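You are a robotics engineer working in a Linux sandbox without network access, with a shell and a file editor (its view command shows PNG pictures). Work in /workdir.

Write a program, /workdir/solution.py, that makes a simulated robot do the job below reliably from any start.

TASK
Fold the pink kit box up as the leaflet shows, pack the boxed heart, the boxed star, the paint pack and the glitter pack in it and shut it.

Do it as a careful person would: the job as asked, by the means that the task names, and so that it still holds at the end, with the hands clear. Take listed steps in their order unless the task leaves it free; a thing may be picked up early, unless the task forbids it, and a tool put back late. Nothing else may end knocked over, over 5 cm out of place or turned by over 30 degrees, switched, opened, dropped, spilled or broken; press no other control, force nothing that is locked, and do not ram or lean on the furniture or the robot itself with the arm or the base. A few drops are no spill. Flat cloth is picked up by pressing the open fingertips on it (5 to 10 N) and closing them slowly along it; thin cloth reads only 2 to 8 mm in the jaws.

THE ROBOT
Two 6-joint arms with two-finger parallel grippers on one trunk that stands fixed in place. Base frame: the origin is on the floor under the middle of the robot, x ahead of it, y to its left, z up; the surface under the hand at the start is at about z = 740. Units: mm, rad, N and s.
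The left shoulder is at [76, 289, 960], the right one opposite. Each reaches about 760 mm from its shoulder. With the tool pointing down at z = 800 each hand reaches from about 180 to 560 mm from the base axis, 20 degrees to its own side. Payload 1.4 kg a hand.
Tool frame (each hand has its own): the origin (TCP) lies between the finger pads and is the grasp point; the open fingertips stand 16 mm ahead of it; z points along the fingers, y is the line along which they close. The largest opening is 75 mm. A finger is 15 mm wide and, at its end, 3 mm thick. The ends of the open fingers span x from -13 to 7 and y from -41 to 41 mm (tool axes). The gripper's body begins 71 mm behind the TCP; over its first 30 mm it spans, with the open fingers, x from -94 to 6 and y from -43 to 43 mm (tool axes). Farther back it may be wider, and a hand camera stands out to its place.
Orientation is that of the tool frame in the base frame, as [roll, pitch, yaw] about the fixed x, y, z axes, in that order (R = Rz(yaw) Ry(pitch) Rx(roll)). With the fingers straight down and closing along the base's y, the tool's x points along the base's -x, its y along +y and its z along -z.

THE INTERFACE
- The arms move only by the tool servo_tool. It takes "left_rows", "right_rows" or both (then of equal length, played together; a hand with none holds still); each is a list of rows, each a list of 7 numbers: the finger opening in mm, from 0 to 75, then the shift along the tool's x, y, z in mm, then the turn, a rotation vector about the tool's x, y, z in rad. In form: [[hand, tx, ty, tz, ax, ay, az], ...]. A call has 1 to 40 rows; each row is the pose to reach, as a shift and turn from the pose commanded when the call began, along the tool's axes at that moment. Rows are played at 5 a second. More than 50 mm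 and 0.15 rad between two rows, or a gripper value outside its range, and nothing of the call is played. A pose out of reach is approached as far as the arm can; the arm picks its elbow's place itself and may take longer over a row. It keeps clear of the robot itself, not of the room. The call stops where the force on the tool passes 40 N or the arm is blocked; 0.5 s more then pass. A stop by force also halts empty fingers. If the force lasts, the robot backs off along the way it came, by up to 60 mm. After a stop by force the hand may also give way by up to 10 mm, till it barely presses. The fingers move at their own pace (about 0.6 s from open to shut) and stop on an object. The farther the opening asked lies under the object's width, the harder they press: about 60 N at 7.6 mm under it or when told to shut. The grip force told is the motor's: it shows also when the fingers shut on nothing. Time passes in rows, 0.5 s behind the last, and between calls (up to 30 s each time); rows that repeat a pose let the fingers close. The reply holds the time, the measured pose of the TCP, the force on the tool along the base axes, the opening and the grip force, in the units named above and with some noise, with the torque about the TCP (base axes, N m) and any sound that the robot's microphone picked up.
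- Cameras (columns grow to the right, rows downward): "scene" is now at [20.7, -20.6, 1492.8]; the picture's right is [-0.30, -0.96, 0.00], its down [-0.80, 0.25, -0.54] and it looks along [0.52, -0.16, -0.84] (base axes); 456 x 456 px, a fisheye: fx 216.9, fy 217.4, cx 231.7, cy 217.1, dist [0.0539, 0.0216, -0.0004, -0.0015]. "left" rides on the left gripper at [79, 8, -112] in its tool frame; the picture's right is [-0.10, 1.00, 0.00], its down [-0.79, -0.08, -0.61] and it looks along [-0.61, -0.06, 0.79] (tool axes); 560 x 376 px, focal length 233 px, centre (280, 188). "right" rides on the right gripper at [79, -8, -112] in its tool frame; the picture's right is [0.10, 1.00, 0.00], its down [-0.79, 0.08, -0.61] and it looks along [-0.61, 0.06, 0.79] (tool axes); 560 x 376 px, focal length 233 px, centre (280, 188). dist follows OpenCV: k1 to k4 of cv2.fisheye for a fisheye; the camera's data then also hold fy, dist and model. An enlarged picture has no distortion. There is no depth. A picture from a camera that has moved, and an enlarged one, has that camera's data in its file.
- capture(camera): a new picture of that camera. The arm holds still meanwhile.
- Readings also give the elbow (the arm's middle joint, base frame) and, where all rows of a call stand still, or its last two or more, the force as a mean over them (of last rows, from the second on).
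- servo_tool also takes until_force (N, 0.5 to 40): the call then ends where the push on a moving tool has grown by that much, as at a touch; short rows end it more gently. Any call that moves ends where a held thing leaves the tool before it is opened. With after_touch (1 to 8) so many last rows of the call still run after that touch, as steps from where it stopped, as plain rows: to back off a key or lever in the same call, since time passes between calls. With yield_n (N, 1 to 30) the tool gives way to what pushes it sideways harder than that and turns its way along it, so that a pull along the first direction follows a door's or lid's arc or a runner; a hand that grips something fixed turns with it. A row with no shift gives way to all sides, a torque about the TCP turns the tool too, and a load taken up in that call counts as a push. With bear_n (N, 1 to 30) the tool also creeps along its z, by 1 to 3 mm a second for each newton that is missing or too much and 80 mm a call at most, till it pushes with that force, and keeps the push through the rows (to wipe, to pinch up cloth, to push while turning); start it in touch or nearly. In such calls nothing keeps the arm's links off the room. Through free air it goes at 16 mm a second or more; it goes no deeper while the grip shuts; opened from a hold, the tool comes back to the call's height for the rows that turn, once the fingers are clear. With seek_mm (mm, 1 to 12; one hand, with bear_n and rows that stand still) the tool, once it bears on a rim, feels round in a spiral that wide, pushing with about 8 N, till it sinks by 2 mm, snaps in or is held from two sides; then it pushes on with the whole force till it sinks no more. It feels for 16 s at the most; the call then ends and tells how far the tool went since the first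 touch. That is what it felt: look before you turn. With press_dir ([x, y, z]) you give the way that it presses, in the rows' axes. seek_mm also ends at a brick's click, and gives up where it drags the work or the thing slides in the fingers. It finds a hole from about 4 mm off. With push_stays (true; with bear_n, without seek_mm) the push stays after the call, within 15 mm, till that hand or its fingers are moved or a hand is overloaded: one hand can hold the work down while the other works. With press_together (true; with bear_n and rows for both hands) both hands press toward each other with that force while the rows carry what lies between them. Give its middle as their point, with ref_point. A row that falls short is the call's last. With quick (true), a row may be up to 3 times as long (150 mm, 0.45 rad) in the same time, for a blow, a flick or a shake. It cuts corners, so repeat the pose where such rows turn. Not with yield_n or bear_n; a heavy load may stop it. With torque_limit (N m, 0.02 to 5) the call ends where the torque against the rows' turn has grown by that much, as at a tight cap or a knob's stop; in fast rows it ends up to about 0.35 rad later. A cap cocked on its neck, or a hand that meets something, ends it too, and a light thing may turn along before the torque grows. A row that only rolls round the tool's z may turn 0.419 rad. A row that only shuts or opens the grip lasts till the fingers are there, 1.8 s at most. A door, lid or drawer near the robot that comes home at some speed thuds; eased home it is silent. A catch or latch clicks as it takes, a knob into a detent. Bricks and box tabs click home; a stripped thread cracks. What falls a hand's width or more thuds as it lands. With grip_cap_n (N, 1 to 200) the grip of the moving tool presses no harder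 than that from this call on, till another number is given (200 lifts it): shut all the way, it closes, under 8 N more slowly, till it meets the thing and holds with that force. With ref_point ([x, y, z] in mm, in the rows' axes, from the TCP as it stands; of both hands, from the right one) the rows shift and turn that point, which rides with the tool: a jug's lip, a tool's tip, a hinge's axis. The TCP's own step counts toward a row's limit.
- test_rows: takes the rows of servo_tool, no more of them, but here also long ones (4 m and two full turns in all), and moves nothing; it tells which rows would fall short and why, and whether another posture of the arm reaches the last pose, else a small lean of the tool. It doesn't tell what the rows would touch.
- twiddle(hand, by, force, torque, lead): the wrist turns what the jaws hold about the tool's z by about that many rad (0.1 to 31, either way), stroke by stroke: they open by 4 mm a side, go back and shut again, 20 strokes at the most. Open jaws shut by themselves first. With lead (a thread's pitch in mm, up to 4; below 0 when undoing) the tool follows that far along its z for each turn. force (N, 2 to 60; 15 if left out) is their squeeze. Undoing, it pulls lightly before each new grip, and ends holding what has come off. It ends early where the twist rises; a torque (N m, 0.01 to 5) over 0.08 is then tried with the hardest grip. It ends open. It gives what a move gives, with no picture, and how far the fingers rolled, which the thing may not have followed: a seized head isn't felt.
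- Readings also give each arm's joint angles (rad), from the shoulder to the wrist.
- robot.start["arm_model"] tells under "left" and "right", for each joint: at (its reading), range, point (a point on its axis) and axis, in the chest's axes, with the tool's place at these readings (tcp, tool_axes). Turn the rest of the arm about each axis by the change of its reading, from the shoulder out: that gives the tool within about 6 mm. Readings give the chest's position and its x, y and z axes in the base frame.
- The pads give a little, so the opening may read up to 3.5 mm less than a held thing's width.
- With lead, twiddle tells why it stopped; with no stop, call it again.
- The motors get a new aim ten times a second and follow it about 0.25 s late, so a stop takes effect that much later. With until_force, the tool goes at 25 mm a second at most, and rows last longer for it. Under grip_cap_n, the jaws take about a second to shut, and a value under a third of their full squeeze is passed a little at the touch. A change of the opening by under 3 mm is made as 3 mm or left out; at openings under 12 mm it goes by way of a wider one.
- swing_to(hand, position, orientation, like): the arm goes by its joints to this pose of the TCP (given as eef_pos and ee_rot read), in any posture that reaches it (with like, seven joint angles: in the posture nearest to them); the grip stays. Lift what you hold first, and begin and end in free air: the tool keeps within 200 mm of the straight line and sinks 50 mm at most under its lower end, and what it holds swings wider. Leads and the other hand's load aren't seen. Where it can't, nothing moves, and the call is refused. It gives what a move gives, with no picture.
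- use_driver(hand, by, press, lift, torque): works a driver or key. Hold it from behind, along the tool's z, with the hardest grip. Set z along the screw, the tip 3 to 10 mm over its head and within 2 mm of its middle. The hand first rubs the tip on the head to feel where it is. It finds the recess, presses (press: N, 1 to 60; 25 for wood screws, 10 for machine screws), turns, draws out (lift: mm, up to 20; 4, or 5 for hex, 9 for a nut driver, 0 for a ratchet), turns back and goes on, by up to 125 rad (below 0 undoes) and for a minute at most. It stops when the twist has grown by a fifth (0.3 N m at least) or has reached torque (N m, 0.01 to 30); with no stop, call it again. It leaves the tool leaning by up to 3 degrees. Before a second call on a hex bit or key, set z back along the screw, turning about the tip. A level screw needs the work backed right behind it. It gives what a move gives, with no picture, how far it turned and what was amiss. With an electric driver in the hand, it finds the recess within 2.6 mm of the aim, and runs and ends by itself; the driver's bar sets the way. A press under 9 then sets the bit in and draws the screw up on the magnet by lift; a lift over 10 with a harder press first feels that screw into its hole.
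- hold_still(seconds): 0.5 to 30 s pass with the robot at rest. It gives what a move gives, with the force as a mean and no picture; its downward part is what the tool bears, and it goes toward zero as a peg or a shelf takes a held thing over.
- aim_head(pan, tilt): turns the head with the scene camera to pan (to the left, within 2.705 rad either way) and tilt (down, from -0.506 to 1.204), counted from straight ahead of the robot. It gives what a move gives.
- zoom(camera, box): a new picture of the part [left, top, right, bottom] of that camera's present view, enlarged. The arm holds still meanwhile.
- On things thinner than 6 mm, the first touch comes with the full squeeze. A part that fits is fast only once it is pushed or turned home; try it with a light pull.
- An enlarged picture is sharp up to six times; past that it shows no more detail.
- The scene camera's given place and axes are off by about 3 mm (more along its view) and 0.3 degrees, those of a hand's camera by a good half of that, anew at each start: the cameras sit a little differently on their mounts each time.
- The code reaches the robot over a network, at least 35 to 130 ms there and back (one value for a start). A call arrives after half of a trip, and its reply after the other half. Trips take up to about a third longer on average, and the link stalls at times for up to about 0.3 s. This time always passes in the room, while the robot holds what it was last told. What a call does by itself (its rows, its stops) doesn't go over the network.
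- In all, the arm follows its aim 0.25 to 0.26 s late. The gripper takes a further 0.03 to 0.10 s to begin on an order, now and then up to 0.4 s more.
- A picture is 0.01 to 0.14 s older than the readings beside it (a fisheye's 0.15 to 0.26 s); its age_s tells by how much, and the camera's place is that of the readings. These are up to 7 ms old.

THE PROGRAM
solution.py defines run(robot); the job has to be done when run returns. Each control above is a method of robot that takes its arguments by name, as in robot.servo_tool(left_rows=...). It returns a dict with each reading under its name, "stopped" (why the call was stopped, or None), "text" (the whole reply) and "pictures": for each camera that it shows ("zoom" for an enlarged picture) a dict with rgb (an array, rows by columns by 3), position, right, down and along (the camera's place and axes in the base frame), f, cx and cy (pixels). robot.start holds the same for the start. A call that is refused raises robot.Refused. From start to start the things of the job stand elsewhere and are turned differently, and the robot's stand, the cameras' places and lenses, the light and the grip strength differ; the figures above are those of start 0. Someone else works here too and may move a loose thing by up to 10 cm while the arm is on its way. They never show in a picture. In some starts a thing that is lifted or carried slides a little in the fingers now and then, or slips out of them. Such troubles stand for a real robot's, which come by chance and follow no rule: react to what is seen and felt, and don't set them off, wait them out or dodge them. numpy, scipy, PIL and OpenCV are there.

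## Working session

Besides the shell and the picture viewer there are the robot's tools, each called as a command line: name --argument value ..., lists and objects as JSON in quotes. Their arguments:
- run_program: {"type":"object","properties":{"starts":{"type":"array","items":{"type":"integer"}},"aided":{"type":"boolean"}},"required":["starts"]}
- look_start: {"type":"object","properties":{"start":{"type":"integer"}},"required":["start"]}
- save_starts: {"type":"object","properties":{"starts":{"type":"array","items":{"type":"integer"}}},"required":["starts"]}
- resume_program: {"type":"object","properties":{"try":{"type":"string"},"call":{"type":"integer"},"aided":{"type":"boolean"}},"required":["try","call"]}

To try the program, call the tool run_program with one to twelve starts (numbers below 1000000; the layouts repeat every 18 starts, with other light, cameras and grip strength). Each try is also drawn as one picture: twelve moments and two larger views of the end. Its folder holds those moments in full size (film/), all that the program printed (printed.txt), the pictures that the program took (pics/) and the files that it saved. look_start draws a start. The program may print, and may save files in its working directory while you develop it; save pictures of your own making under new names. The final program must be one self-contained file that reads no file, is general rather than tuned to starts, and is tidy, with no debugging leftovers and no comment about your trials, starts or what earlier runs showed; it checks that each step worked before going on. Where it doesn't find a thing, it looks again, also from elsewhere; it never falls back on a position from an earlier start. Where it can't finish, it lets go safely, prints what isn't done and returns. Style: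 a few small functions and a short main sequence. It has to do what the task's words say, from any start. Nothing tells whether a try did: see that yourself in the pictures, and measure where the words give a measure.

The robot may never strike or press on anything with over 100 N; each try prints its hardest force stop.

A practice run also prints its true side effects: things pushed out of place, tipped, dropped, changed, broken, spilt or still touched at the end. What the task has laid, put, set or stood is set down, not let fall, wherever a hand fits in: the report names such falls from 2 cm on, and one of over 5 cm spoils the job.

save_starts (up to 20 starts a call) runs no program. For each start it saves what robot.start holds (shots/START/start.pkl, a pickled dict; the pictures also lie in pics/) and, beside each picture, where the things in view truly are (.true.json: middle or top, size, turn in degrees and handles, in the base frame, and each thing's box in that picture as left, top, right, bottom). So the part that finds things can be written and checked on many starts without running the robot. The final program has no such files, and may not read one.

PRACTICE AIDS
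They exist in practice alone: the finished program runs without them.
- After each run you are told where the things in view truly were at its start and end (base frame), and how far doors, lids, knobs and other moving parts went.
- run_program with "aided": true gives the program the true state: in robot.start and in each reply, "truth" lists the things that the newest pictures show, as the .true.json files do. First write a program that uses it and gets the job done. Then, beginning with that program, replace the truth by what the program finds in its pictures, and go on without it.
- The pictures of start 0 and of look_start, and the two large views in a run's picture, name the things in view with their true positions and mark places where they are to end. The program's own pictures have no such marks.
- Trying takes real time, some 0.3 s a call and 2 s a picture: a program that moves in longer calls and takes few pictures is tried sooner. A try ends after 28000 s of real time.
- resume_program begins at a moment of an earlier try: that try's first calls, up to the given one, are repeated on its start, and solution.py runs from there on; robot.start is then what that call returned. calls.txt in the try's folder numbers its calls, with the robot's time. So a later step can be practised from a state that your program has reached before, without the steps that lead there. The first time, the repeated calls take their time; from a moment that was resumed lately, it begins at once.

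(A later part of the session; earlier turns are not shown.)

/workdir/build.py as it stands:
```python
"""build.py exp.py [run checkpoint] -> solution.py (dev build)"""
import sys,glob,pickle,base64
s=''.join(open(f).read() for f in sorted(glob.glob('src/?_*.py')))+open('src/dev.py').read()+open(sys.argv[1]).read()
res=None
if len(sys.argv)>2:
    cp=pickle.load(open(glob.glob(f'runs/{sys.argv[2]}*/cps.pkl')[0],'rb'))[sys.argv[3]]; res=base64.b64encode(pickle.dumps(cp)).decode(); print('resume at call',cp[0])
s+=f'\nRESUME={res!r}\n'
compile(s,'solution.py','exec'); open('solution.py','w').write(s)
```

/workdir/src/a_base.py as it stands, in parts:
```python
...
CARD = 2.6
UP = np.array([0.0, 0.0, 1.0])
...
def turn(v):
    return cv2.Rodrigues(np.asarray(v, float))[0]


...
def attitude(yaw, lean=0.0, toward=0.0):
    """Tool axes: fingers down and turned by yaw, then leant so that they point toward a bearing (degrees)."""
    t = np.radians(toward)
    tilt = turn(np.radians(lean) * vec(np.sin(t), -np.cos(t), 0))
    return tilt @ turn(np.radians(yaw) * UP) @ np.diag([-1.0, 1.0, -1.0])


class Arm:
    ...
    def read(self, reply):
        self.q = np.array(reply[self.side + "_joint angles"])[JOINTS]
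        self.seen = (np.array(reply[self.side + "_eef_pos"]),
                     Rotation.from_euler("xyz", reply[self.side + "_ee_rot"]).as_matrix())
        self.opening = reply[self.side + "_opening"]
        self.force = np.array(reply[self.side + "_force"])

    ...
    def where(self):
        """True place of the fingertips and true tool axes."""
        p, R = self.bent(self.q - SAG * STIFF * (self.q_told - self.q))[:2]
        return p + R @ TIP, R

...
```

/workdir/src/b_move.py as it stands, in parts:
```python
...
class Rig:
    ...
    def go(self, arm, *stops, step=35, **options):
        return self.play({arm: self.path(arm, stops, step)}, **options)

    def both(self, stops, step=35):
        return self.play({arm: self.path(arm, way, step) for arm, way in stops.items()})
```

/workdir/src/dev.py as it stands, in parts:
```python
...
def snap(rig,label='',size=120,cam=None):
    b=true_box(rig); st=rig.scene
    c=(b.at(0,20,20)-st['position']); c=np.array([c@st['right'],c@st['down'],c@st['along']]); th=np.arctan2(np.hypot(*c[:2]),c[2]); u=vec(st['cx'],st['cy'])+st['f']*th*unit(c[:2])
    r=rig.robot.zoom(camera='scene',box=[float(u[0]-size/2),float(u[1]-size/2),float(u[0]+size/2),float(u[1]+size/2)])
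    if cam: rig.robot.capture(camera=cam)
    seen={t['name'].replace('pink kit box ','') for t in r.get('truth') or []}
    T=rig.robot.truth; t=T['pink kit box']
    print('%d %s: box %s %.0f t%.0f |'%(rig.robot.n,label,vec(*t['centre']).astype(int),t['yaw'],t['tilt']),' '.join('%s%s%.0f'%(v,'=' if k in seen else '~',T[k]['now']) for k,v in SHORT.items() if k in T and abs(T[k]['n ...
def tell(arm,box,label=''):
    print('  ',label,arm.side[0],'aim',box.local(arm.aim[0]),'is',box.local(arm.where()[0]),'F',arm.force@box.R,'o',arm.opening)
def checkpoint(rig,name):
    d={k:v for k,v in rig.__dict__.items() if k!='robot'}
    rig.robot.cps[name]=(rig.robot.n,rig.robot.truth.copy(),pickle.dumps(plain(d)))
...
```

```bash
cd /workdir
cat > src/e_fold.py <<'E'


class Crease:
    """A crease of the flat blank: a point on it, the way its flap lies and the flap's length."""

    def __init__(self, box, x, y, bearing, length):
        self.point, self.length = box.at(x, y, CARD / 2), length
        self.bearing = np.degrees(box.yaw) + bearing
        self.out = turn(np.radians(self.bearing) * UP)[:, 0]

    def axes(self, angle):
        a = np.radians(angle)
        return np.cos(a) * self.out + np.sin(a) * UP, np.cos(a) * UP - np.sin(a) * self.out

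    def at(self, angle, radius, under=0.0):
        along, normal = self.axes(angle)
        return self.point + radius * along - under * normal

    def force(self, angle, inward, folding):
        along, normal = self.axes(angle)
        return folding * normal - inward * along


FREE = np.zeros(3)


def pry(rig, arm, holder, crease, yaw, push=15, upto=44):
    """Pushes a flat flap's edge toward its crease and leads it up, so that it stays off the table."""
    R = attitude(yaw, 8, crease.bearing + 180)
    edge = crease.length + 2.5
    rig.go(arm, (crease.at(0, edge + 14) + 25 * UP, R, 0))
    rig.go(arm, (crease.at(0, edge + 12, 1.3), R, 0, -1.5 * UP), (crease.at(0, edge, 1.3), R, 0, -1.5 * UP - 3 * crease.out), step=8)
    weight = holder.push
    rig.both({holder: [(None, None, None, weight + 0.7 * push * crease.out)], arm: [(None, None, None, -push * crease.out - UP)]})
    tell(arm, rig.box)
    rig.go(arm, *[(crease.at(a, edge - 1, 1.3), R, 0, crease.force(a, push, min(2.5, a / 5))) for a in range(4, upto + 1, 4)])
    tell(arm, rig.box); snap(rig, 'pried')
    rig.both({holder: [(None, None, None, weight)],
              arm: [(crease.at(upto - 10, edge, 1.3), R, 0, FREE), (crease.at(15, edge + 12),)]})


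def fold_flat(rig, arm, crease, yaw, upto=170):
    """Gets a fingertip under a lifted flap and lays the flap over."""
    toward = crease.bearing + 180
    R = attitude(yaw, 35, toward)
    way = [(crease.at(0, crease.length + 10, -3), R, 0), (crease.at(0, crease.length - 8, -2),)]
    for a in range(20, upto + 1, 10):
        way.append((crease.at(a, 0.65 * crease.length, 4), attitude(yaw, np.interp(a, [90, 150], [35, 15]), toward), 0,
                    crease.force(a, 0.5, min(3.5, a / 15))))
    rig.go(arm, *way, step=10)
    tell(arm, rig.box); snap(rig, 'over')
    rig.go(arm, (None, None, None, crease.force(170, 0, 9)))
    tell(arm, rig.box); snap(rig, 'pressed')
    rig.robot.hold_still(seconds=3)
    rig.go(arm, *[(crease.at(a, 0.7 * crease.length, 4), None, 0, FREE) for a in (150, 125, 100, 75)],
           (crease.at(70, crease.length + 25, 10),), step=15)
    snap(rig, 'rest')
E
cat > e2.py <<'E'
def experiment(rig):
    L,R=rig.arms; b=rig.box
    for arm,holder,s in((R,L,1),(L,R,-1)):
        c=Crease(b,s*86.5,0,90-90*s,45); y0=np.degrees(b.yaw)+90
        rig.go(holder,(b.at(-s*20,0,70),attitude(y0-s*30,25,y0-s*90),0),(b.at(-s*20,0,3),),(None,None,None,-20*UP))
        pry(rig,arm,holder,c,y0); snap(rig,'gap')
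        rig.go(holder,(None,None,None,-10*UP))
        fold_flat(rig,arm,c,y0)
        rig.go(holder,(b.at(-s*20,0,70),None,None,FREE),(b.at(-s*150,0,80),))
        checkpoint(rig,'side%d'%s)
    snap(rig,'end')
E
python3 build.py e2.py 005 cal
```

```text
resume at call 29
```

resume_program --try "005_start8" --call 29 --aided true

```text
start 8: the program ran to its end; ended at 104 s after 35 calls; force stops 0; side effects: none; picture: runs/013_start8/film.png
truly, at the start (base frame, mm): pink kit box middle [373.0, 9.0, 741.0], turned -87.0 degrees; boxed heart middle [361.0, 209.0, 748.0], turned 75.0 degrees; pink kit box inside top [375.0, 9.0, 743.0], turned -87.0 degrees; boxed star middle [572.0, 210.0, 748.0], turned -112.0 degrees; paint pack middle [297.0, -260.0, 748.0], turned 64.0 degrees; glitter pack middle [399.0, -236.0, 748.0], turned -81.0 degrees; pink kit box right front ear middle [292.0, -105.0, 741.0], turned to -0.0 degrees (shut 90.0, open 0.0); pink kit box right side middle [379.0, -100.0, 741.0], turned to 0.0 degrees (shut 90.0, open 0.0); pink kit box front wall middle [289.0, 4.0, 741.0], turned to -0.0 degrees (shut 90.0, open 0.0); pink kit box wall top middle [263.0, 3.0, 741.0], turned to -0.0 degrees (shut 90.0, open 0.0); pink kit box inner wall middle [238.0, 2.0, 741.0], turned to 0.0 degrees (shut 90.0, open 0.0); pink kit box right back ear middle [463.0, -96.0, 741.0], turned to 0.0 degrees (shut 90.0, open 0.0); pink kit box back wall middle [458.0, 13.0, 741.0], turned to -0.0 degrees (shut 90.0, open 0.0); pink kit box right lid wing middle [544.0, -81.0, 741.0], turned to 0.0 degrees (shut 90.0, open 0.0); pink kit box left front ear middle [281.0, 113.0, 741.0], turned to -0.0 degrees (shut 90.0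, open 0.0); pink kit box left side middle [368.0, 118.0, 741.0], turned to 0.0 degrees (shut 90.0, open 0.0)
truly, at the end (base frame, mm): pink kit box middle [371.0, 9.0, 741.0], turned -87.0 degrees; boxed heart middle [361.0, 209.0, 748.0], turned 75.0 degrees; pink kit box inside top [373.0, 9.0, 743.0], turned -87.0 degrees; boxed star middle [572.0, 210.0, 748.0], turned -112.0 degrees; paint pack middle [297.0, -260.0, 748.0], turned 64.0 degrees; glitter pack middle [399.0, -236.0, 748.0], turned -81.0 degrees; pink kit box left side middle [366.0, 118.0, 742.0], turned to 0.0 degrees (shut 90.0, open 0.0); pink kit box right side middle [377.0, -100.0, 742.0], turned to 0.1 degrees (shut 90.0, open 0.0); pink kit box left back ear middle [449.0, 122.0, 742.0], turned to 0.1 degrees (shut 90.0, open 0.0); pink kit box left front ear middle [279.0, 113.0, 742.0], turned to 0.0 degrees (shut 90.0, open 0.0); pink kit box right back ear middle [460.0, -96.0, 742.0], turned to 0.1 degrees (shut 90.0, open 0.0); pink kit box right front ear middle [290.0, -104.0, 742.0], turned to 0.0 degrees (shut 90.0, open 0.0); pink kit box back wall middle [455.0, 13.0, 741.0], turned to 0.0 degrees (shut 90.0, open 0.0); pink kit box front wall middle [287.0, 5.0, 742.0], turned to 0.2 degrees (shut 90.0, open 0.0); pink kit box left lid wing middle [532.0, 116.0, 742.0], turned to -0.0 degrees (shut 90.0, open 0.0); pink kit box wall top middle [261.0, 3.0, 742.0], turned to 0.0 degrees (shut 90.0, open 0.0)
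truly, parts that move: pink kit box right front ear turns from 90 (shut) to 0 (open) degrees: -0 at the start, -0 to -0 on the way, 0 at the end; pink kit box right side turns from 90 (shut) to 0 (open) degrees: 0 at the start, 0 to 11.7 on the way, 0.1 at the end; pink kit box front wall turns from 90 (shut) to 0 (open) degrees: -0 at the start, -0 to 0.2 on the way, 0.2 at the end; pink kit box wall top turns from 90 (shut) to 0 (open) degrees: -0 at the start, -0 to -0 on the way, 0 at the end; pink kit box inner wall turns from 90 (shut) to 0 (open) degrees: 0 at the start, 0 to 0 on the way, -0 at the end; pink kit box right back ear turns from 90 (shut) to 0 (open) degrees: 0 at the start, 0 to 0.1 on the way, 0.1 at the end; pink kit box back wall turns from 90 (shut) to 0 (open) degrees: -0 at the start, -0 to 0.1 on the way, 0 at the end; pink kit box right lid wing turns from 90 (shut) to 0 (open) degrees: 0 at the start, 0 to 0 on the way, -0 at the end
    r aim [134.   0.   0.] is [134.6  -4.2  -0.2] F [17.7 -2.6 -0.1] o 0.0
    r aim [120.9   0.   32.7] is [133.7  -2.9   8.6] F [13.3 -0.2 -1.2] o 0.0
35 pried: box [373   9 741] -87 t0 | RS=12
37 gap: box [373   9 741] -87 t0 | 
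    r aim [58.4 -0.  10.3] is [65.  -2.8  3.8] F [0.1 2.5 2.8] o 0.0
40 over: box [373   9 741] -87 t0 | 
    r aim [58.4 -0.  10.3] is [63.5 -1.9  4.9] F [1.3 1.6 7.4] o 0.0
42 pressed: box [373   9 741] -87 t0 | 
45 rest: box [373   9 741] -87 t0 | 
    l aim [-134.    0.    0.] is [-135.4   -4.2    0.2] F [-16.9  -3.5   0.3] o 0.0
    l aim [-120.9   -0.    32.7] is [-133.2   -2.2   11.3] F [-13.8   0.9  -1.4] o 0.0
52 pried: box [372  10 741] -87 t0 | LS=14
54 gap: box [372  10 741] -87 t0 | 
    l aim [-58.4  -0.   10.3] is [-63.9  -1.2   4.1] F [-0.5  0.   1.2] o 0.0
57 over: box [372  10 741] -87 t0 | 
    l aim [-58.4  -0.   10.3] is [-63.7  -1.4   4. ] F [-1.5  0.6  7.5] o 0.0
59 pressed: box [372  10 741] -87 t0 | 
62 rest: box [372  10 741] -87 t0 | 
64 end: box [371   9 741] -87 t0 | 
cps {'side1': 46, 'side-1': 63}
```

```bash
cd /workdir; python3 - <<'E'
s=open('src/e_fold.py').read()
a=s.index("    rig.go(arm, *[(crease.at(a, edge - 1"); b=s.index("def fold_flat")
s=s[:a]+'''    angle, lifting = 0.0, 3.0
    for _ in range(12):
        rig.go(arm, (crease.at(angle + 9, edge - 1, 1.3), R, 0, crease.force(angle + 4, push, lifting)), step=3)
        d = arm.where()[0] - crease.at(0, 0, 1.3)
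        reached, radius = np.degrees(np.arctan2(d[2], d @ crease.out)), np.hypot(d[2], d @ crease.out)
        print("   ", round(reached), round(radius, 1), lifting, arm.force @ rig.box.R)
        lifting += 1.0 if reached < angle + 5 else 0
        angle = reached
        if angle > upto:
            break
    snap(rig, 'pried')
    rig.both({holder: [(None, None, None, weight)],
              arm: [(crease.at(angle - 10, edge, 1.3), R, 0, FREE), (crease.at(15, edge + 12),)]})


'''+s[b:]
s=s.replace("upto=44","upto=38")
open('src/e_fold.py','w').write(s)
E
python3 build.py e2.py 005 cal
```

```text
resume at call 29
```

resume_program --try "005_start8" --call 29 --aided true

```text
start 8: the program ran to its end; ended at 109 s after 42 calls; force stops 0; side effects: none; picture: runs/014_start8/film.png
truly, at the start (base frame, mm): pink kit box middle [373.0, 9.0, 741.0], turned -87.0 degrees; boxed heart middle [361.0, 209.0, 748.0], turned 75.0 degrees; pink kit box inside top [375.0, 9.0, 743.0], turned -87.0 degrees; boxed star middle [572.0, 210.0, 748.0], turned -112.0 degrees; paint pack middle [297.0, -260.0, 748.0], turned 64.0 degrees; glitter pack middle [399.0, -236.0, 748.0], turned -81.0 degrees; pink kit box right front ear middle [292.0, -105.0, 741.0], turned to -0.0 degrees (shut 90.0, open 0.0); pink kit box right side middle [379.0, -100.0, 741.0], turned to 0.0 degrees (shut 90.0, open 0.0); pink kit box front wall middle [289.0, 4.0, 741.0], turned to -0.0 degrees (shut 90.0, open 0.0); pink kit box wall top middle [263.0, 3.0, 741.0], turned to -0.0 degrees (shut 90.0, open 0.0); pink kit box inner wall middle [238.0, 2.0, 741.0], turned to 0.0 degrees (shut 90.0, open 0.0); pink kit box right back ear middle [463.0, -96.0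, 741.0], turned to 0.0 degrees (shut 90.0, open 0.0); pink kit box back wall middle [458.0, 13.0, 741.0], turned to -0.0 degrees (shut 90.0, open 0.0); pink kit box right lid wing middle [544.0, -81.0, 741.0], turned to 0.0 degrees (shut 90.0, open 0.0); pink kit box left front ear middle [281.0, 113.0, 741.0], turned to -0.0 degrees (shut 90.0, open 0.0); pink kit box left side middle [368.0, 118.0, 741.0], turned to 0.0 degrees (shut 90.0, open 0.0)
truly, at the end (base frame, mm): pink kit box middle [371.0, 17.0, 742.0], turned -87.0 degrees; boxed heart middle [361.0, 209.0, 748.0], turned 75.0 degrees; pink kit box inside top [373.0, 17.0, 743.0], turned -87.0 degrees; boxed star middle [572.0, 210.0, 748.0], turned -112.0 degrees; paint pack middle [297.0, -260.0, 748.0], turned 64.0 degrees; glitter pack middle [399.0, -236.0, 748.0], turned -81.0 degrees; pink kit box left side middle [365.0, 126.0, 744.0], turned to 5.4 degrees (shut 90.0, open 0.0); pink kit box right side middle [377.0, -92.0, 746.0], turned to 11.3 degrees (shut 90.0, open 0.0); pink kit box left back ear middle [448.0, 130.0, 744.0], turned to 0.2 degrees (shut 90.0, open 0.0); pink kit box left front ear middle [278.0, 121.0, 744.0], turned to -0.0 degrees (shut 90.0, open 0.0); pink kit box right back ear middle [461.0, -86.0, 746.0], turned to 0.1 degrees (shut 90.0, open 0.0); pink kit box right front ear middle [291.0, -96.0, 746.0], turned to -0.0 degrees (shut 90.0, open 0.0); pink kit box back wall middle [455.0, 22.0, 742.0], turned to 0.0 degrees (shut 90.0, open 0.0); pink kit box front wall middle [287.0, 12.0, 742.0], turned to 0.0 degrees (shut 90.0, open 0.0); pink kit box wall top middle [261.0, 11.0, 742.0], turned to -0.0 degrees (shut 90.0, open 0.0); pink kit box left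 lid wing middle [531.0, 125.0, 742.0], turned to 0.0 degrees (shut 90.0, open 0.0)
truly, parts that move: pink kit box right front ear turns from 90 (shut) to 0 (open) degrees: -0 at the start, -0 to -0 on the way, -0 at the end; pink kit box right side turns from 90 (shut) to 0 (open) degrees: 0 at the start, 0 to 22.4 on the way, 11.3 at the end; pink kit box front wall turns from 90 (shut) to 0 (open) degrees: -0 at the start, -0 to -0 on the way, 0 at the end; pink kit box wall top turns from 90 (shut) to 0 (open) degrees: -0 at the start, -0 to -0 on the way, -0 at the end; pink kit box inner wall turns from 90 (shut) to 0 (open) degrees: 0 at the start, 0 to 0 on the way, -0 at the end; pink kit box right back ear turns from 90 (shut) to 0 (open) degrees: 0 at the start, 0 to 0.1 on the way, 0.1 at the end; pink kit box back wall turns from 90 (shut) to 0 (open) degrees: -0 at the start, -0 to 0.1 on the way, 0 at the end; pink kit box right lid wing turns from 90 (shut) to 0 (open) degrees: 0 at the start, 0 to 0 on the way, -0 at the end
    r aim [134.   0.   0.] is [134.5  -3.9  -0.6] F [18.1 -3.7  1.7] o 0.0
    8 48.0 3.0 [16.2 -1.5 -0.9]
    11 48.7 3.0 [16.9  0.2 -1.7]
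    18 47.8 4.0 [14.6 -1.8 -0.9]
    20 47.6 4.0 [16.4 -0.3  1.1]
    90 32.5 5.0 [ 1.6 -0.6 -0.7]
39 pried: box [374   5 741] -87 t0 | RS=11
41 gap: box [374   5 741] -87 t0 | RS=11
    r aim [58.4 -0.  10.3] is [127.4   0.6   0.5] F [11.9  2.   5.2] o 0.0
44 over: box [373  15 741] -87 t0 | RS=2
    r aim [58.4 -0.  10.3] is [127.1   1.1   0.9] F [12.6  1.4 12.5] o 0.0
46 pressed: box [373  15 741] -87 t0 | RS=2
49 rest: box [373  16 741] -87 t0 | RS=11
    l aim [-134.    0.    0.] is [-140.8   -4.9    0.4] F [-15.9   2.2  -1.7] o 0.0
    10 54.6 3.0 [-16.2  -0.6  -1.2]
    13 54.4 3.0 [-16.5  -1.6  -0.8]
    21 53.7 4.0 [-15.8   1.9   3. ]
    132 55.9 4.0 [ 0.2 -1.9  0.1]
59 pried: box [372  17 741] -87 t0 | LS=6 RS=11
61 gap: box [372  18 741] -87 t0 | LS=6 RS=11
    l aim [-58.4  -0.   10.3] is [-65.2  -3.2   3.5] F [-2.1 -1.6  3. ] o 0.0
64 over: box [372  18 741] -87 t0 | LS=5 RS=11
    l aim [-58.4  -0.   10.3] is [-64.5  -3.4   3.5] F [-3.2 -0.2  7.9] o 0.0
66 pressed: box [372  18 741] -87 t0 | LS=5 RS=11
69 rest: box [372  18 741] -87 t0 | LS=5 RS=11
71 end: box [371  17 742] -87 t0 | LS=5 RS=11
cps {'side1': 50, 'side-1': 70}
```

```bash
cd /workdir; python3 - <<'E'
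s=open('src/e_fold.py').read()
a=s.index("def pry("); b=s.index("    for a in range(20, upto")
s=s[:a]+'''def pry(rig, arm, holder, crease, yaw, push=15, rise=26):
    """Pushes a flat flap's edge toward its crease and leads it up, so that it stays off the table."""
    R = attitude(yaw, 4, crease.bearing + 180)
    edge, shove, weight = crease.length + 2.5, -push * crease.out, holder.push
    rig.go(arm, (crease.at(0, edge + 14) + 25 * UP, R, 0))
    rig.go(arm, (crease.at(0, edge + 12, 1.3), R, 0, -1.5 * UP), (crease.at(0, edge, 1.3), R, 0, -2 * UP - 3 * crease.out), step=8)
    rig.both({holder: [(None, None, None, weight - 0.8 * shove)], arm: [(None, None, None, shove - 2 * UP)]})
    start = arm.where()[0]
    rig.go(arm, (crease.at(rise, edge - 1, 1.3), R, 0, shove + UP), step=7)
    d = arm.where()[0] - start
    print("pried", d @ crease.out, d[2], arm.force @ rig.box.R)
    rig.both({holder: [(None, None, None, weight)],
              arm: [(crease.at(30, edge, 1.3), R, 0, FREE), (crease.at(20, edge + 14),)]})


def fold_flat(rig, arm, crease, yaw, upto=170):
    """Gets a fingertip under a lifted flap and lays the flap over."""
    toward = crease.bearing + 180
    R = attitude(yaw, 30, toward)
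    rig.go(arm, (crease.at(0, crease.length + 16, -8), R, 0), (crease.at(0, crease.length + 16, 0), R, 0, -1.5 * UP), step=10)
    way = [(crease.at(0, crease.length - 8, 0),)]
'''+s[b:]
s=s.replace("[35, 15]","[30, 15]")
open('src/e_fold.py','w').write(s)
E
python3 build.py e2.py 005 cal
```

```text
resume at call 29
```

resume_program --try "005_start8" --call 29 --aided true

```text
start 8: the program ran to its end; ended at 103 s after 35 calls; force stops 0; side effects: none; picture: runs/015_start8/film.png
truly, at the start (base frame, mm): pink kit box middle [373.0, 9.0, 741.0], turned -87.0 degrees; boxed heart middle [361.0, 209.0, 748.0], turned 75.0 degrees; pink kit box inside top [375.0, 9.0, 743.0], turned -87.0 degrees; boxed star middle [572.0, 210.0, 748.0], turned -112.0 degrees; paint pack middle [297.0, -260.0, 748.0], turned 64.0 degrees; glitter pack middle [399.0, -236.0, 748.0], turned -81.0 degrees; pink kit box right front ear middle [292.0, -105.0, 741.0], turned to -0.0 degrees (shut 90.0, open 0.0); pink kit box right side middle [379.0, -100.0, 741.0], turned to 0.0 degrees (shut 90.0, open 0.0); pink kit box front wall middle [289.0, 4.0, 741.0], turned to -0.0 degrees (shut 90.0, open 0.0); pink kit box wall top middle [263.0, 3.0, 741.0], turned to -0.0 degrees (shut 90.0, open 0.0); pink kit box inner wall middle [238.0, 2.0, 741.0], turned to 0.0 degrees (shut 90.0, open 0.0); pink kit box right back ear middle [463.0, -96.0, 741.0], turned to 0.0 degrees (shut 90.0, open 0.0); pink kit box back wall middle [458.0, 13.0, 741.0], turned to -0.0 degrees (shut 90.0, open 0.0); pink kit box right lid wing middle [544.0, -81.0, 741.0], turned to 0.0 degrees (shut 90.0, open 0.0); pink kit box left front ear middle [281.0, 113.0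, 741.0], turned to -0.0 degrees (shut 90.0, open 0.0); pink kit box left side middle [368.0, 118.0, 741.0], turned to 0.0 degrees (shut 90.0, open 0.0)
truly, at the end (base frame, mm): pink kit box middle [374.0, -8.0, 741.0], turned -87.0 degrees; boxed heart middle [361.0, 209.0, 748.0], turned 75.0 degrees; pink kit box inside top [375.0, -8.0, 743.0], turned -87.0 degrees; boxed star middle [572.0, 210.0, 748.0], turned -112.0 degrees; paint pack middle [297.0, -260.0, 748.0], turned 64.0 degrees; glitter pack middle [399.0, -236.0, 748.0], turned -81.0 degrees; pink kit box left side middle [367.0, 101.0, 745.0], turned to 9.7 degrees (shut 90.0, open 0.0); pink kit box right side middle [380.0, -117.0, 744.0], turned to 5.9 degrees (shut 90.0, open 0.0); pink kit box left back ear middle [451.0, 105.0, 745.0], turned to 0.3 degrees (shut 90.0, open 0.0); pink kit box left front ear middle [281.0, 95.0, 745.0], turned to -0.0 degrees (shut 90.0, open 0.0); pink kit box right back ear middle [464.0, -112.0, 744.0], turned to 0.1 degrees (shut 90.0, open 0.0); pink kit box right front ear middle [293.0, -122.0, 744.0], turned to 0.1 degrees (shut 90.0, open 0.0); pink kit box back wall middle [458.0, -3.0, 742.0], turned to 0.0 degrees (shut 90.0, open 0.0); pink kit box front wall middle [289.0, -13.0, 742.0], turned to 0.1 degrees (shut 90.0, open 0.0); pink kit box left lid wing middle [533.0, 100.0, 742.0], turned to 0.0 degrees (shut 90.0, open 0.0); pink kit box right lid wing middle [545.0, -96.0, 742.0], turned to 0.0 degrees (shut 90.0, open 0.0)
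truly, parts that move: pink kit box right front ear turns from 90 (shut) to 0 (open) degrees: -0 at the start, -0 to 0.1 on the way, 0.1 at the end; pink kit box right side turns from 90 (shut) to 0 (open) degrees: 0 at the start, 0 to 6.8 on the way, 5.9 at the end; pink kit box front wall turns from 90 (shut) to 0 (open) degrees: -0 at the start, -0 to 0.1 on the way, 0.1 at the end; pink kit box wall top turns from 90 (shut) to 0 (open) degrees: -0 at the start, -0 to -0 on the way, 0 at the end; pink kit box inner wall turns from 90 (shut) to 0 (open) degrees: 0 at the start, 0 to 0 on the way, 0 at the end; pink kit box right back ear turns from 90 (shut) to 0 (open) degrees: 0 at the start, 0 to 0.1 on the way, 0.1 at the end; pink kit box back wall turns from 90 (shut) to 0 (open) degrees: -0 at the start, -0 to 0.1 on the way, 0 at the end; pink kit box right lid wing turns from 90 (shut) to 0 (open) degrees: 0 at the start, 0 to 0 on the way, 0 at the end
pried -86.63919227488937 41.34733992068186 [-1.9  3.  -0.6]
36 gap: box [376  -8 741] -87 t0 | RS=7
    r aim [58.4 -0.  10.3] is [65.  -4.4  4. ] F [ 3.8 -3.2  1.8] o 0.0
40 over: box [376  -7 741] -87 t0 | RS=6
    r aim [58.4 -0.  10.3] is [64.6 -4.2  4.2] F [1.1 1.  7.8] o 0.0
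42 pressed: box [376  -7 741] -87 t0 | RS=6
45 rest: box [376  -7 741] -87 t0 | RS=6
pried -72.0025140302538 49.38371809545765 [ 0.6 -0.1 -0.6]
53 gap: box [375  10 741] -87 t0 | LS=6 RS=6
    l aim [-58.4  -0.   10.3] is [-117.2   -6.7    0.4] F [-11.   -0.    6.5] o 0.0
57 over: box [375  -7 741] -87 t0 | LS=4 RS=6
    l aim [-58.4  -0.   10.3] is [-116.3   -5.8    0.9] F [-11.6   1.4  11.3] o 0.0
59 pressed: box [375  -7 741] -87 t0 | LS=4 RS=6
62 rest: box [374  -7 741] -87 t0 | LS=10 RS=6
64 end: box [374  -8 741] -87 t0 | LS=10 RS=6
cps {'side1': 46, 'side-1': 63}
```

```bash
cd /workdir && ls
```

```text
an.py
build.py
cal.pkl
cal0.py
cal1.py
e1.py
e2.py
kin.py
lib0.py
pics
rec.py
rect.py
runs
sheet.py
shots
solution.py
src
start0
v
```

```bash
cd /workdir && cat src/a_base.py src/b_move.py
```

```text
import cv2
import numpy as np
from scipy.ndimage import map_coordinates
from scipy.spatial.transform import Rotation

TABLE = 740.0
CARD = 2.6
UP = np.array([0.0, 0.0, 1.0])
TIP = np.array([2.0, 0.0, 16.0])
JOINTS = [0, 1, 3, 4, 5, 6]
STIFF = np.array([72, 72, 72, 10, 10, 10.0])
SAG = np.radians([0, 0.07, 0.17, 0.6, 0.5, 0])


class Failed(Exception):
    """A step that could not be done."""


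def vec(*v):
    return np.array(v, float)


def unit(v):
    return np.asarray(v, float) / np.linalg.norm(v)


def turn(v):
    return cv2.Rodrigues(np.asarray(v, float))[0]


def rotvec(R):
    return Rotation.from_matrix(R).as_rotvec()


def cross(a, b):
    return np.array([a[1] * b[2] - a[2] * b[1], a[2] * b[0] - a[0] * b[2], a[0] * b[1] - a[1] * b[0]])


def attitude(yaw, lean=0.0, toward=0.0):
    """Tool axes: fingers down and turned by yaw, then leant so that they point toward a bearing (degrees)."""
    t = np.radians(toward)
    tilt = turn(np.radians(lean) * vec(np.sin(t), -np.cos(t), 0))
    return tilt @ turn(np.radians(yaw) * UP) @ np.diag([-1.0, 1.0, -1.0])


class Arm:
    """One arm: its kinematics, the errors of its readings and the pose last commanded."""

    def __init__(self, start, side):
        model = start["arm_model"][side]
        chest = np.array(start["chest position"])
        self.side = side
        self.home = np.array(model["at"])[JOINTS]
        self.limits = np.array(model["range"])[JOINTS]
        self.points = np.array(model["point"])[JOINTS] + chest
        self.axes = [unit(a) for a in np.array(model["axis"])[JOINTS]]
        self.tcp = np.array(model["tcp"]) + chest
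        self.tool = Rotation.from_matrix(np.array(model["tool_axes"]).T).as_matrix()
        self.errors = np.zeros(12)
        self.read(start)
        self.resync()
        self.grip = min(75.0, self.opening)

    def read(self, reply):
        self.q = np.array(reply[self.side + "_joint angles"])[JOINTS]
        self.seen = (np.array(reply[self.side + "_eef_pos"]),
                     Rotation.from_euler("xyz", reply[self.side + "_ee_rot"]).as_matrix())
        self.opening = reply[self.side + "_opening"]
        self.force = np.array(reply[self.side + "_force"])

    def resync(self):
        """Take the pose that was reached as the commanded one."""
        self.told, self.q_told, self.push = self.seen, self.q, np.zeros(3)
        self.aim = self.where()

    def chain(self, q):
        """TCP, tool axes, joint points and joint axes at these joint angles."""
        R, t, points, axes = np.eye(3), np.zeros(3), [], []
        for axis, point, angle in zip(self.axes, self.points, q - self.home):
            points.append(R @ point + t)
            axes.append(R @ axis)
            Q = turn(axis * angle)
            t, R = t + R @ (point - Q @ point), R @ Q
        return R @ self.tcp + t, R @ self.tool, np.array(points), np.array(axes)

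    def bent(self, q):
        """The chain as it truly stands, with gravity's sag and the calibrated errors."""
        p, R, P, A = self.chain(q)
        masses = [(1, 1.3, (P[1] + P[2]) / 2), (2, 1.0, (P[2] + P[3]) / 2), (3, 0.7, P[4]),
                  (5, 0.8, p + R @ vec(-44, 0, -90))]
        load = [9.8e-3 * A[j] @ cross(UP, sum(m * (c - P[j]) for link, m, c in masses if link >= j))
                for j in range(6)]
        p, R, P, A = self.chain(q + self.errors[:6] + SAG * load)
        return p + self.errors[6:9], R, P + self.errors[6:9], A

    def where(self):
        """True place of the fingertips and true tool axes."""
        p, R = self.bent(self.q - SAG * STIFF * (self.q_told - self.q))[:2]
        return p + R @ TIP, R

    def pushing(self, q, force):
        """The joint angles to command so that the fingertips, held at q, push with this force."""
        p, R, P, A = self.bent(q)
        return q + (1 / STIFF + SAG) * (np.cross(A, p + R @ TIP - P) @ force) / 1000

    def solve(self, tip, R, q):
        """Joint readings that truly give this pose, and what is left of the error."""
        for _ in range(40):
            p, S, P, A = self.bent(q)
            p = p + S @ TIP
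            miss = np.r_[tip - p, 200 * rotvec(R @ S.T)]
            if np.linalg.norm(miss) < 0.1:
                break
            J = np.vstack([np.cross(A, p - P).T, 200 * A.T])
            step = np.linalg.solve(J.T @ J + 50 * np.eye(6), J.T @ miss)
            q = np.clip(q + step * min(1, 0.4 / np.abs(step).max()), self.limits[:, 0] + 0.03, self.limits[:, 1] - 0.03)
        return q, np.linalg.norm(miss)


def between(a, b, step, swing=0.125):
    """Poses (tip, axes, opening, push) from a to b, in rows no longer than step."""
    w = rotvec(a[1].T @ b[1])
    n = int(max(1, np.ceil(np.linalg.norm(b[0] - a[0]) / step), np.ceil(np.linalg.norm(w) / swing),
                np.ceil(np.linalg.norm(b[3] - a[3]) / 4)))
    return [(a[0] + (b[0] - a[0]) * t, a[1] @ turn(w * t), b[2], a[3] + (b[3] - a[3]) * t)
            for t in np.arange(1, n + 1) / n]


class Rig:
    """The robot with its two calibrated arms."""

    def __init__(self, robot):
        self.robot = robot
        self.left, self.right = Arm(robot.start, "left"), Arm(robot.start, "right")
        self.arms = (self.left, self.right)
        self.heard = ""

    def path(self, arm, stops, step):
        """Rows (tip, axes, opening, push, joint angles) through the stops; None in a stop keeps the last value."""
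        last, poses = (*arm.aim, arm.grip, arm.push), []
        for stop in stops:
            stop = [old if new is None else new for old, new in zip(last, (*stop, None, None, None))]
            poses += between(last, stop, step)
            last = poses[-1]
        q, told, rows = arm.q, arm.q_told, []
        for tip, R, grip, push in poses:
            q, miss = arm.solve(tip, R, q)
            if miss > 3:
                raise Failed(f"the {arm.side} hand does not reach {tip.round()} {q.round(2)}")
            goal = arm.pushing(q, push)
            (p0, R0), (p1, R1) = arm.chain(told)[:2], arm.chain(goal)[:2]
            n = int(max(np.linalg.norm(p1 - p0) / 44, np.linalg.norm(rotvec(R0.T @ R1)) / 0.135)) + 1
            rows += [(tip, R, grip, push, told + (goal - told) * k / n) for k in range(1, n + 1)]
            told = goal
        return rows

    def play(self, paths, **options):
        n = max(map(len, paths.values()))
        paths = {arm: rows + rows[-1:] * (n - len(rows)) for arm, rows in paths.items()}
        for first in range(0, n, 40):
            call = {}
            for arm, rows in paths.items():
                p0, R0 = arm.told
                call[arm.side + "_rows"] = out = []
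                for tip, R, grip, push, q in rows[first:first + 40]:
                    p, S = arm.chain(q)[:2]
                    out.append([float(v) for v in (grip, *(R0.T @ (p - p0)), *rotvec(R0.T @ S))])
                arm.told, arm.q_told, arm.aim, arm.grip, arm.push = (p, S), q, (tip, R), grip, push
            reply = self.robot.servo_tool(**call, **options)
            self.heard = reply["text"]
            for arm in self.arms:
                arm.read(reply)
            if reply["stopped"] or "out of reach" in reply["text"]:
                for arm in paths:
                    arm.resync()
                return False
        return True

    def go(self, arm, *stops, step=35, **options):
        return self.play({arm: self.path(arm, stops, step)}, **options)

    def both(self, stops, step=35):
        return self.play({arm: self.path(arm, way, step) for arm, way in stops.items()})
```

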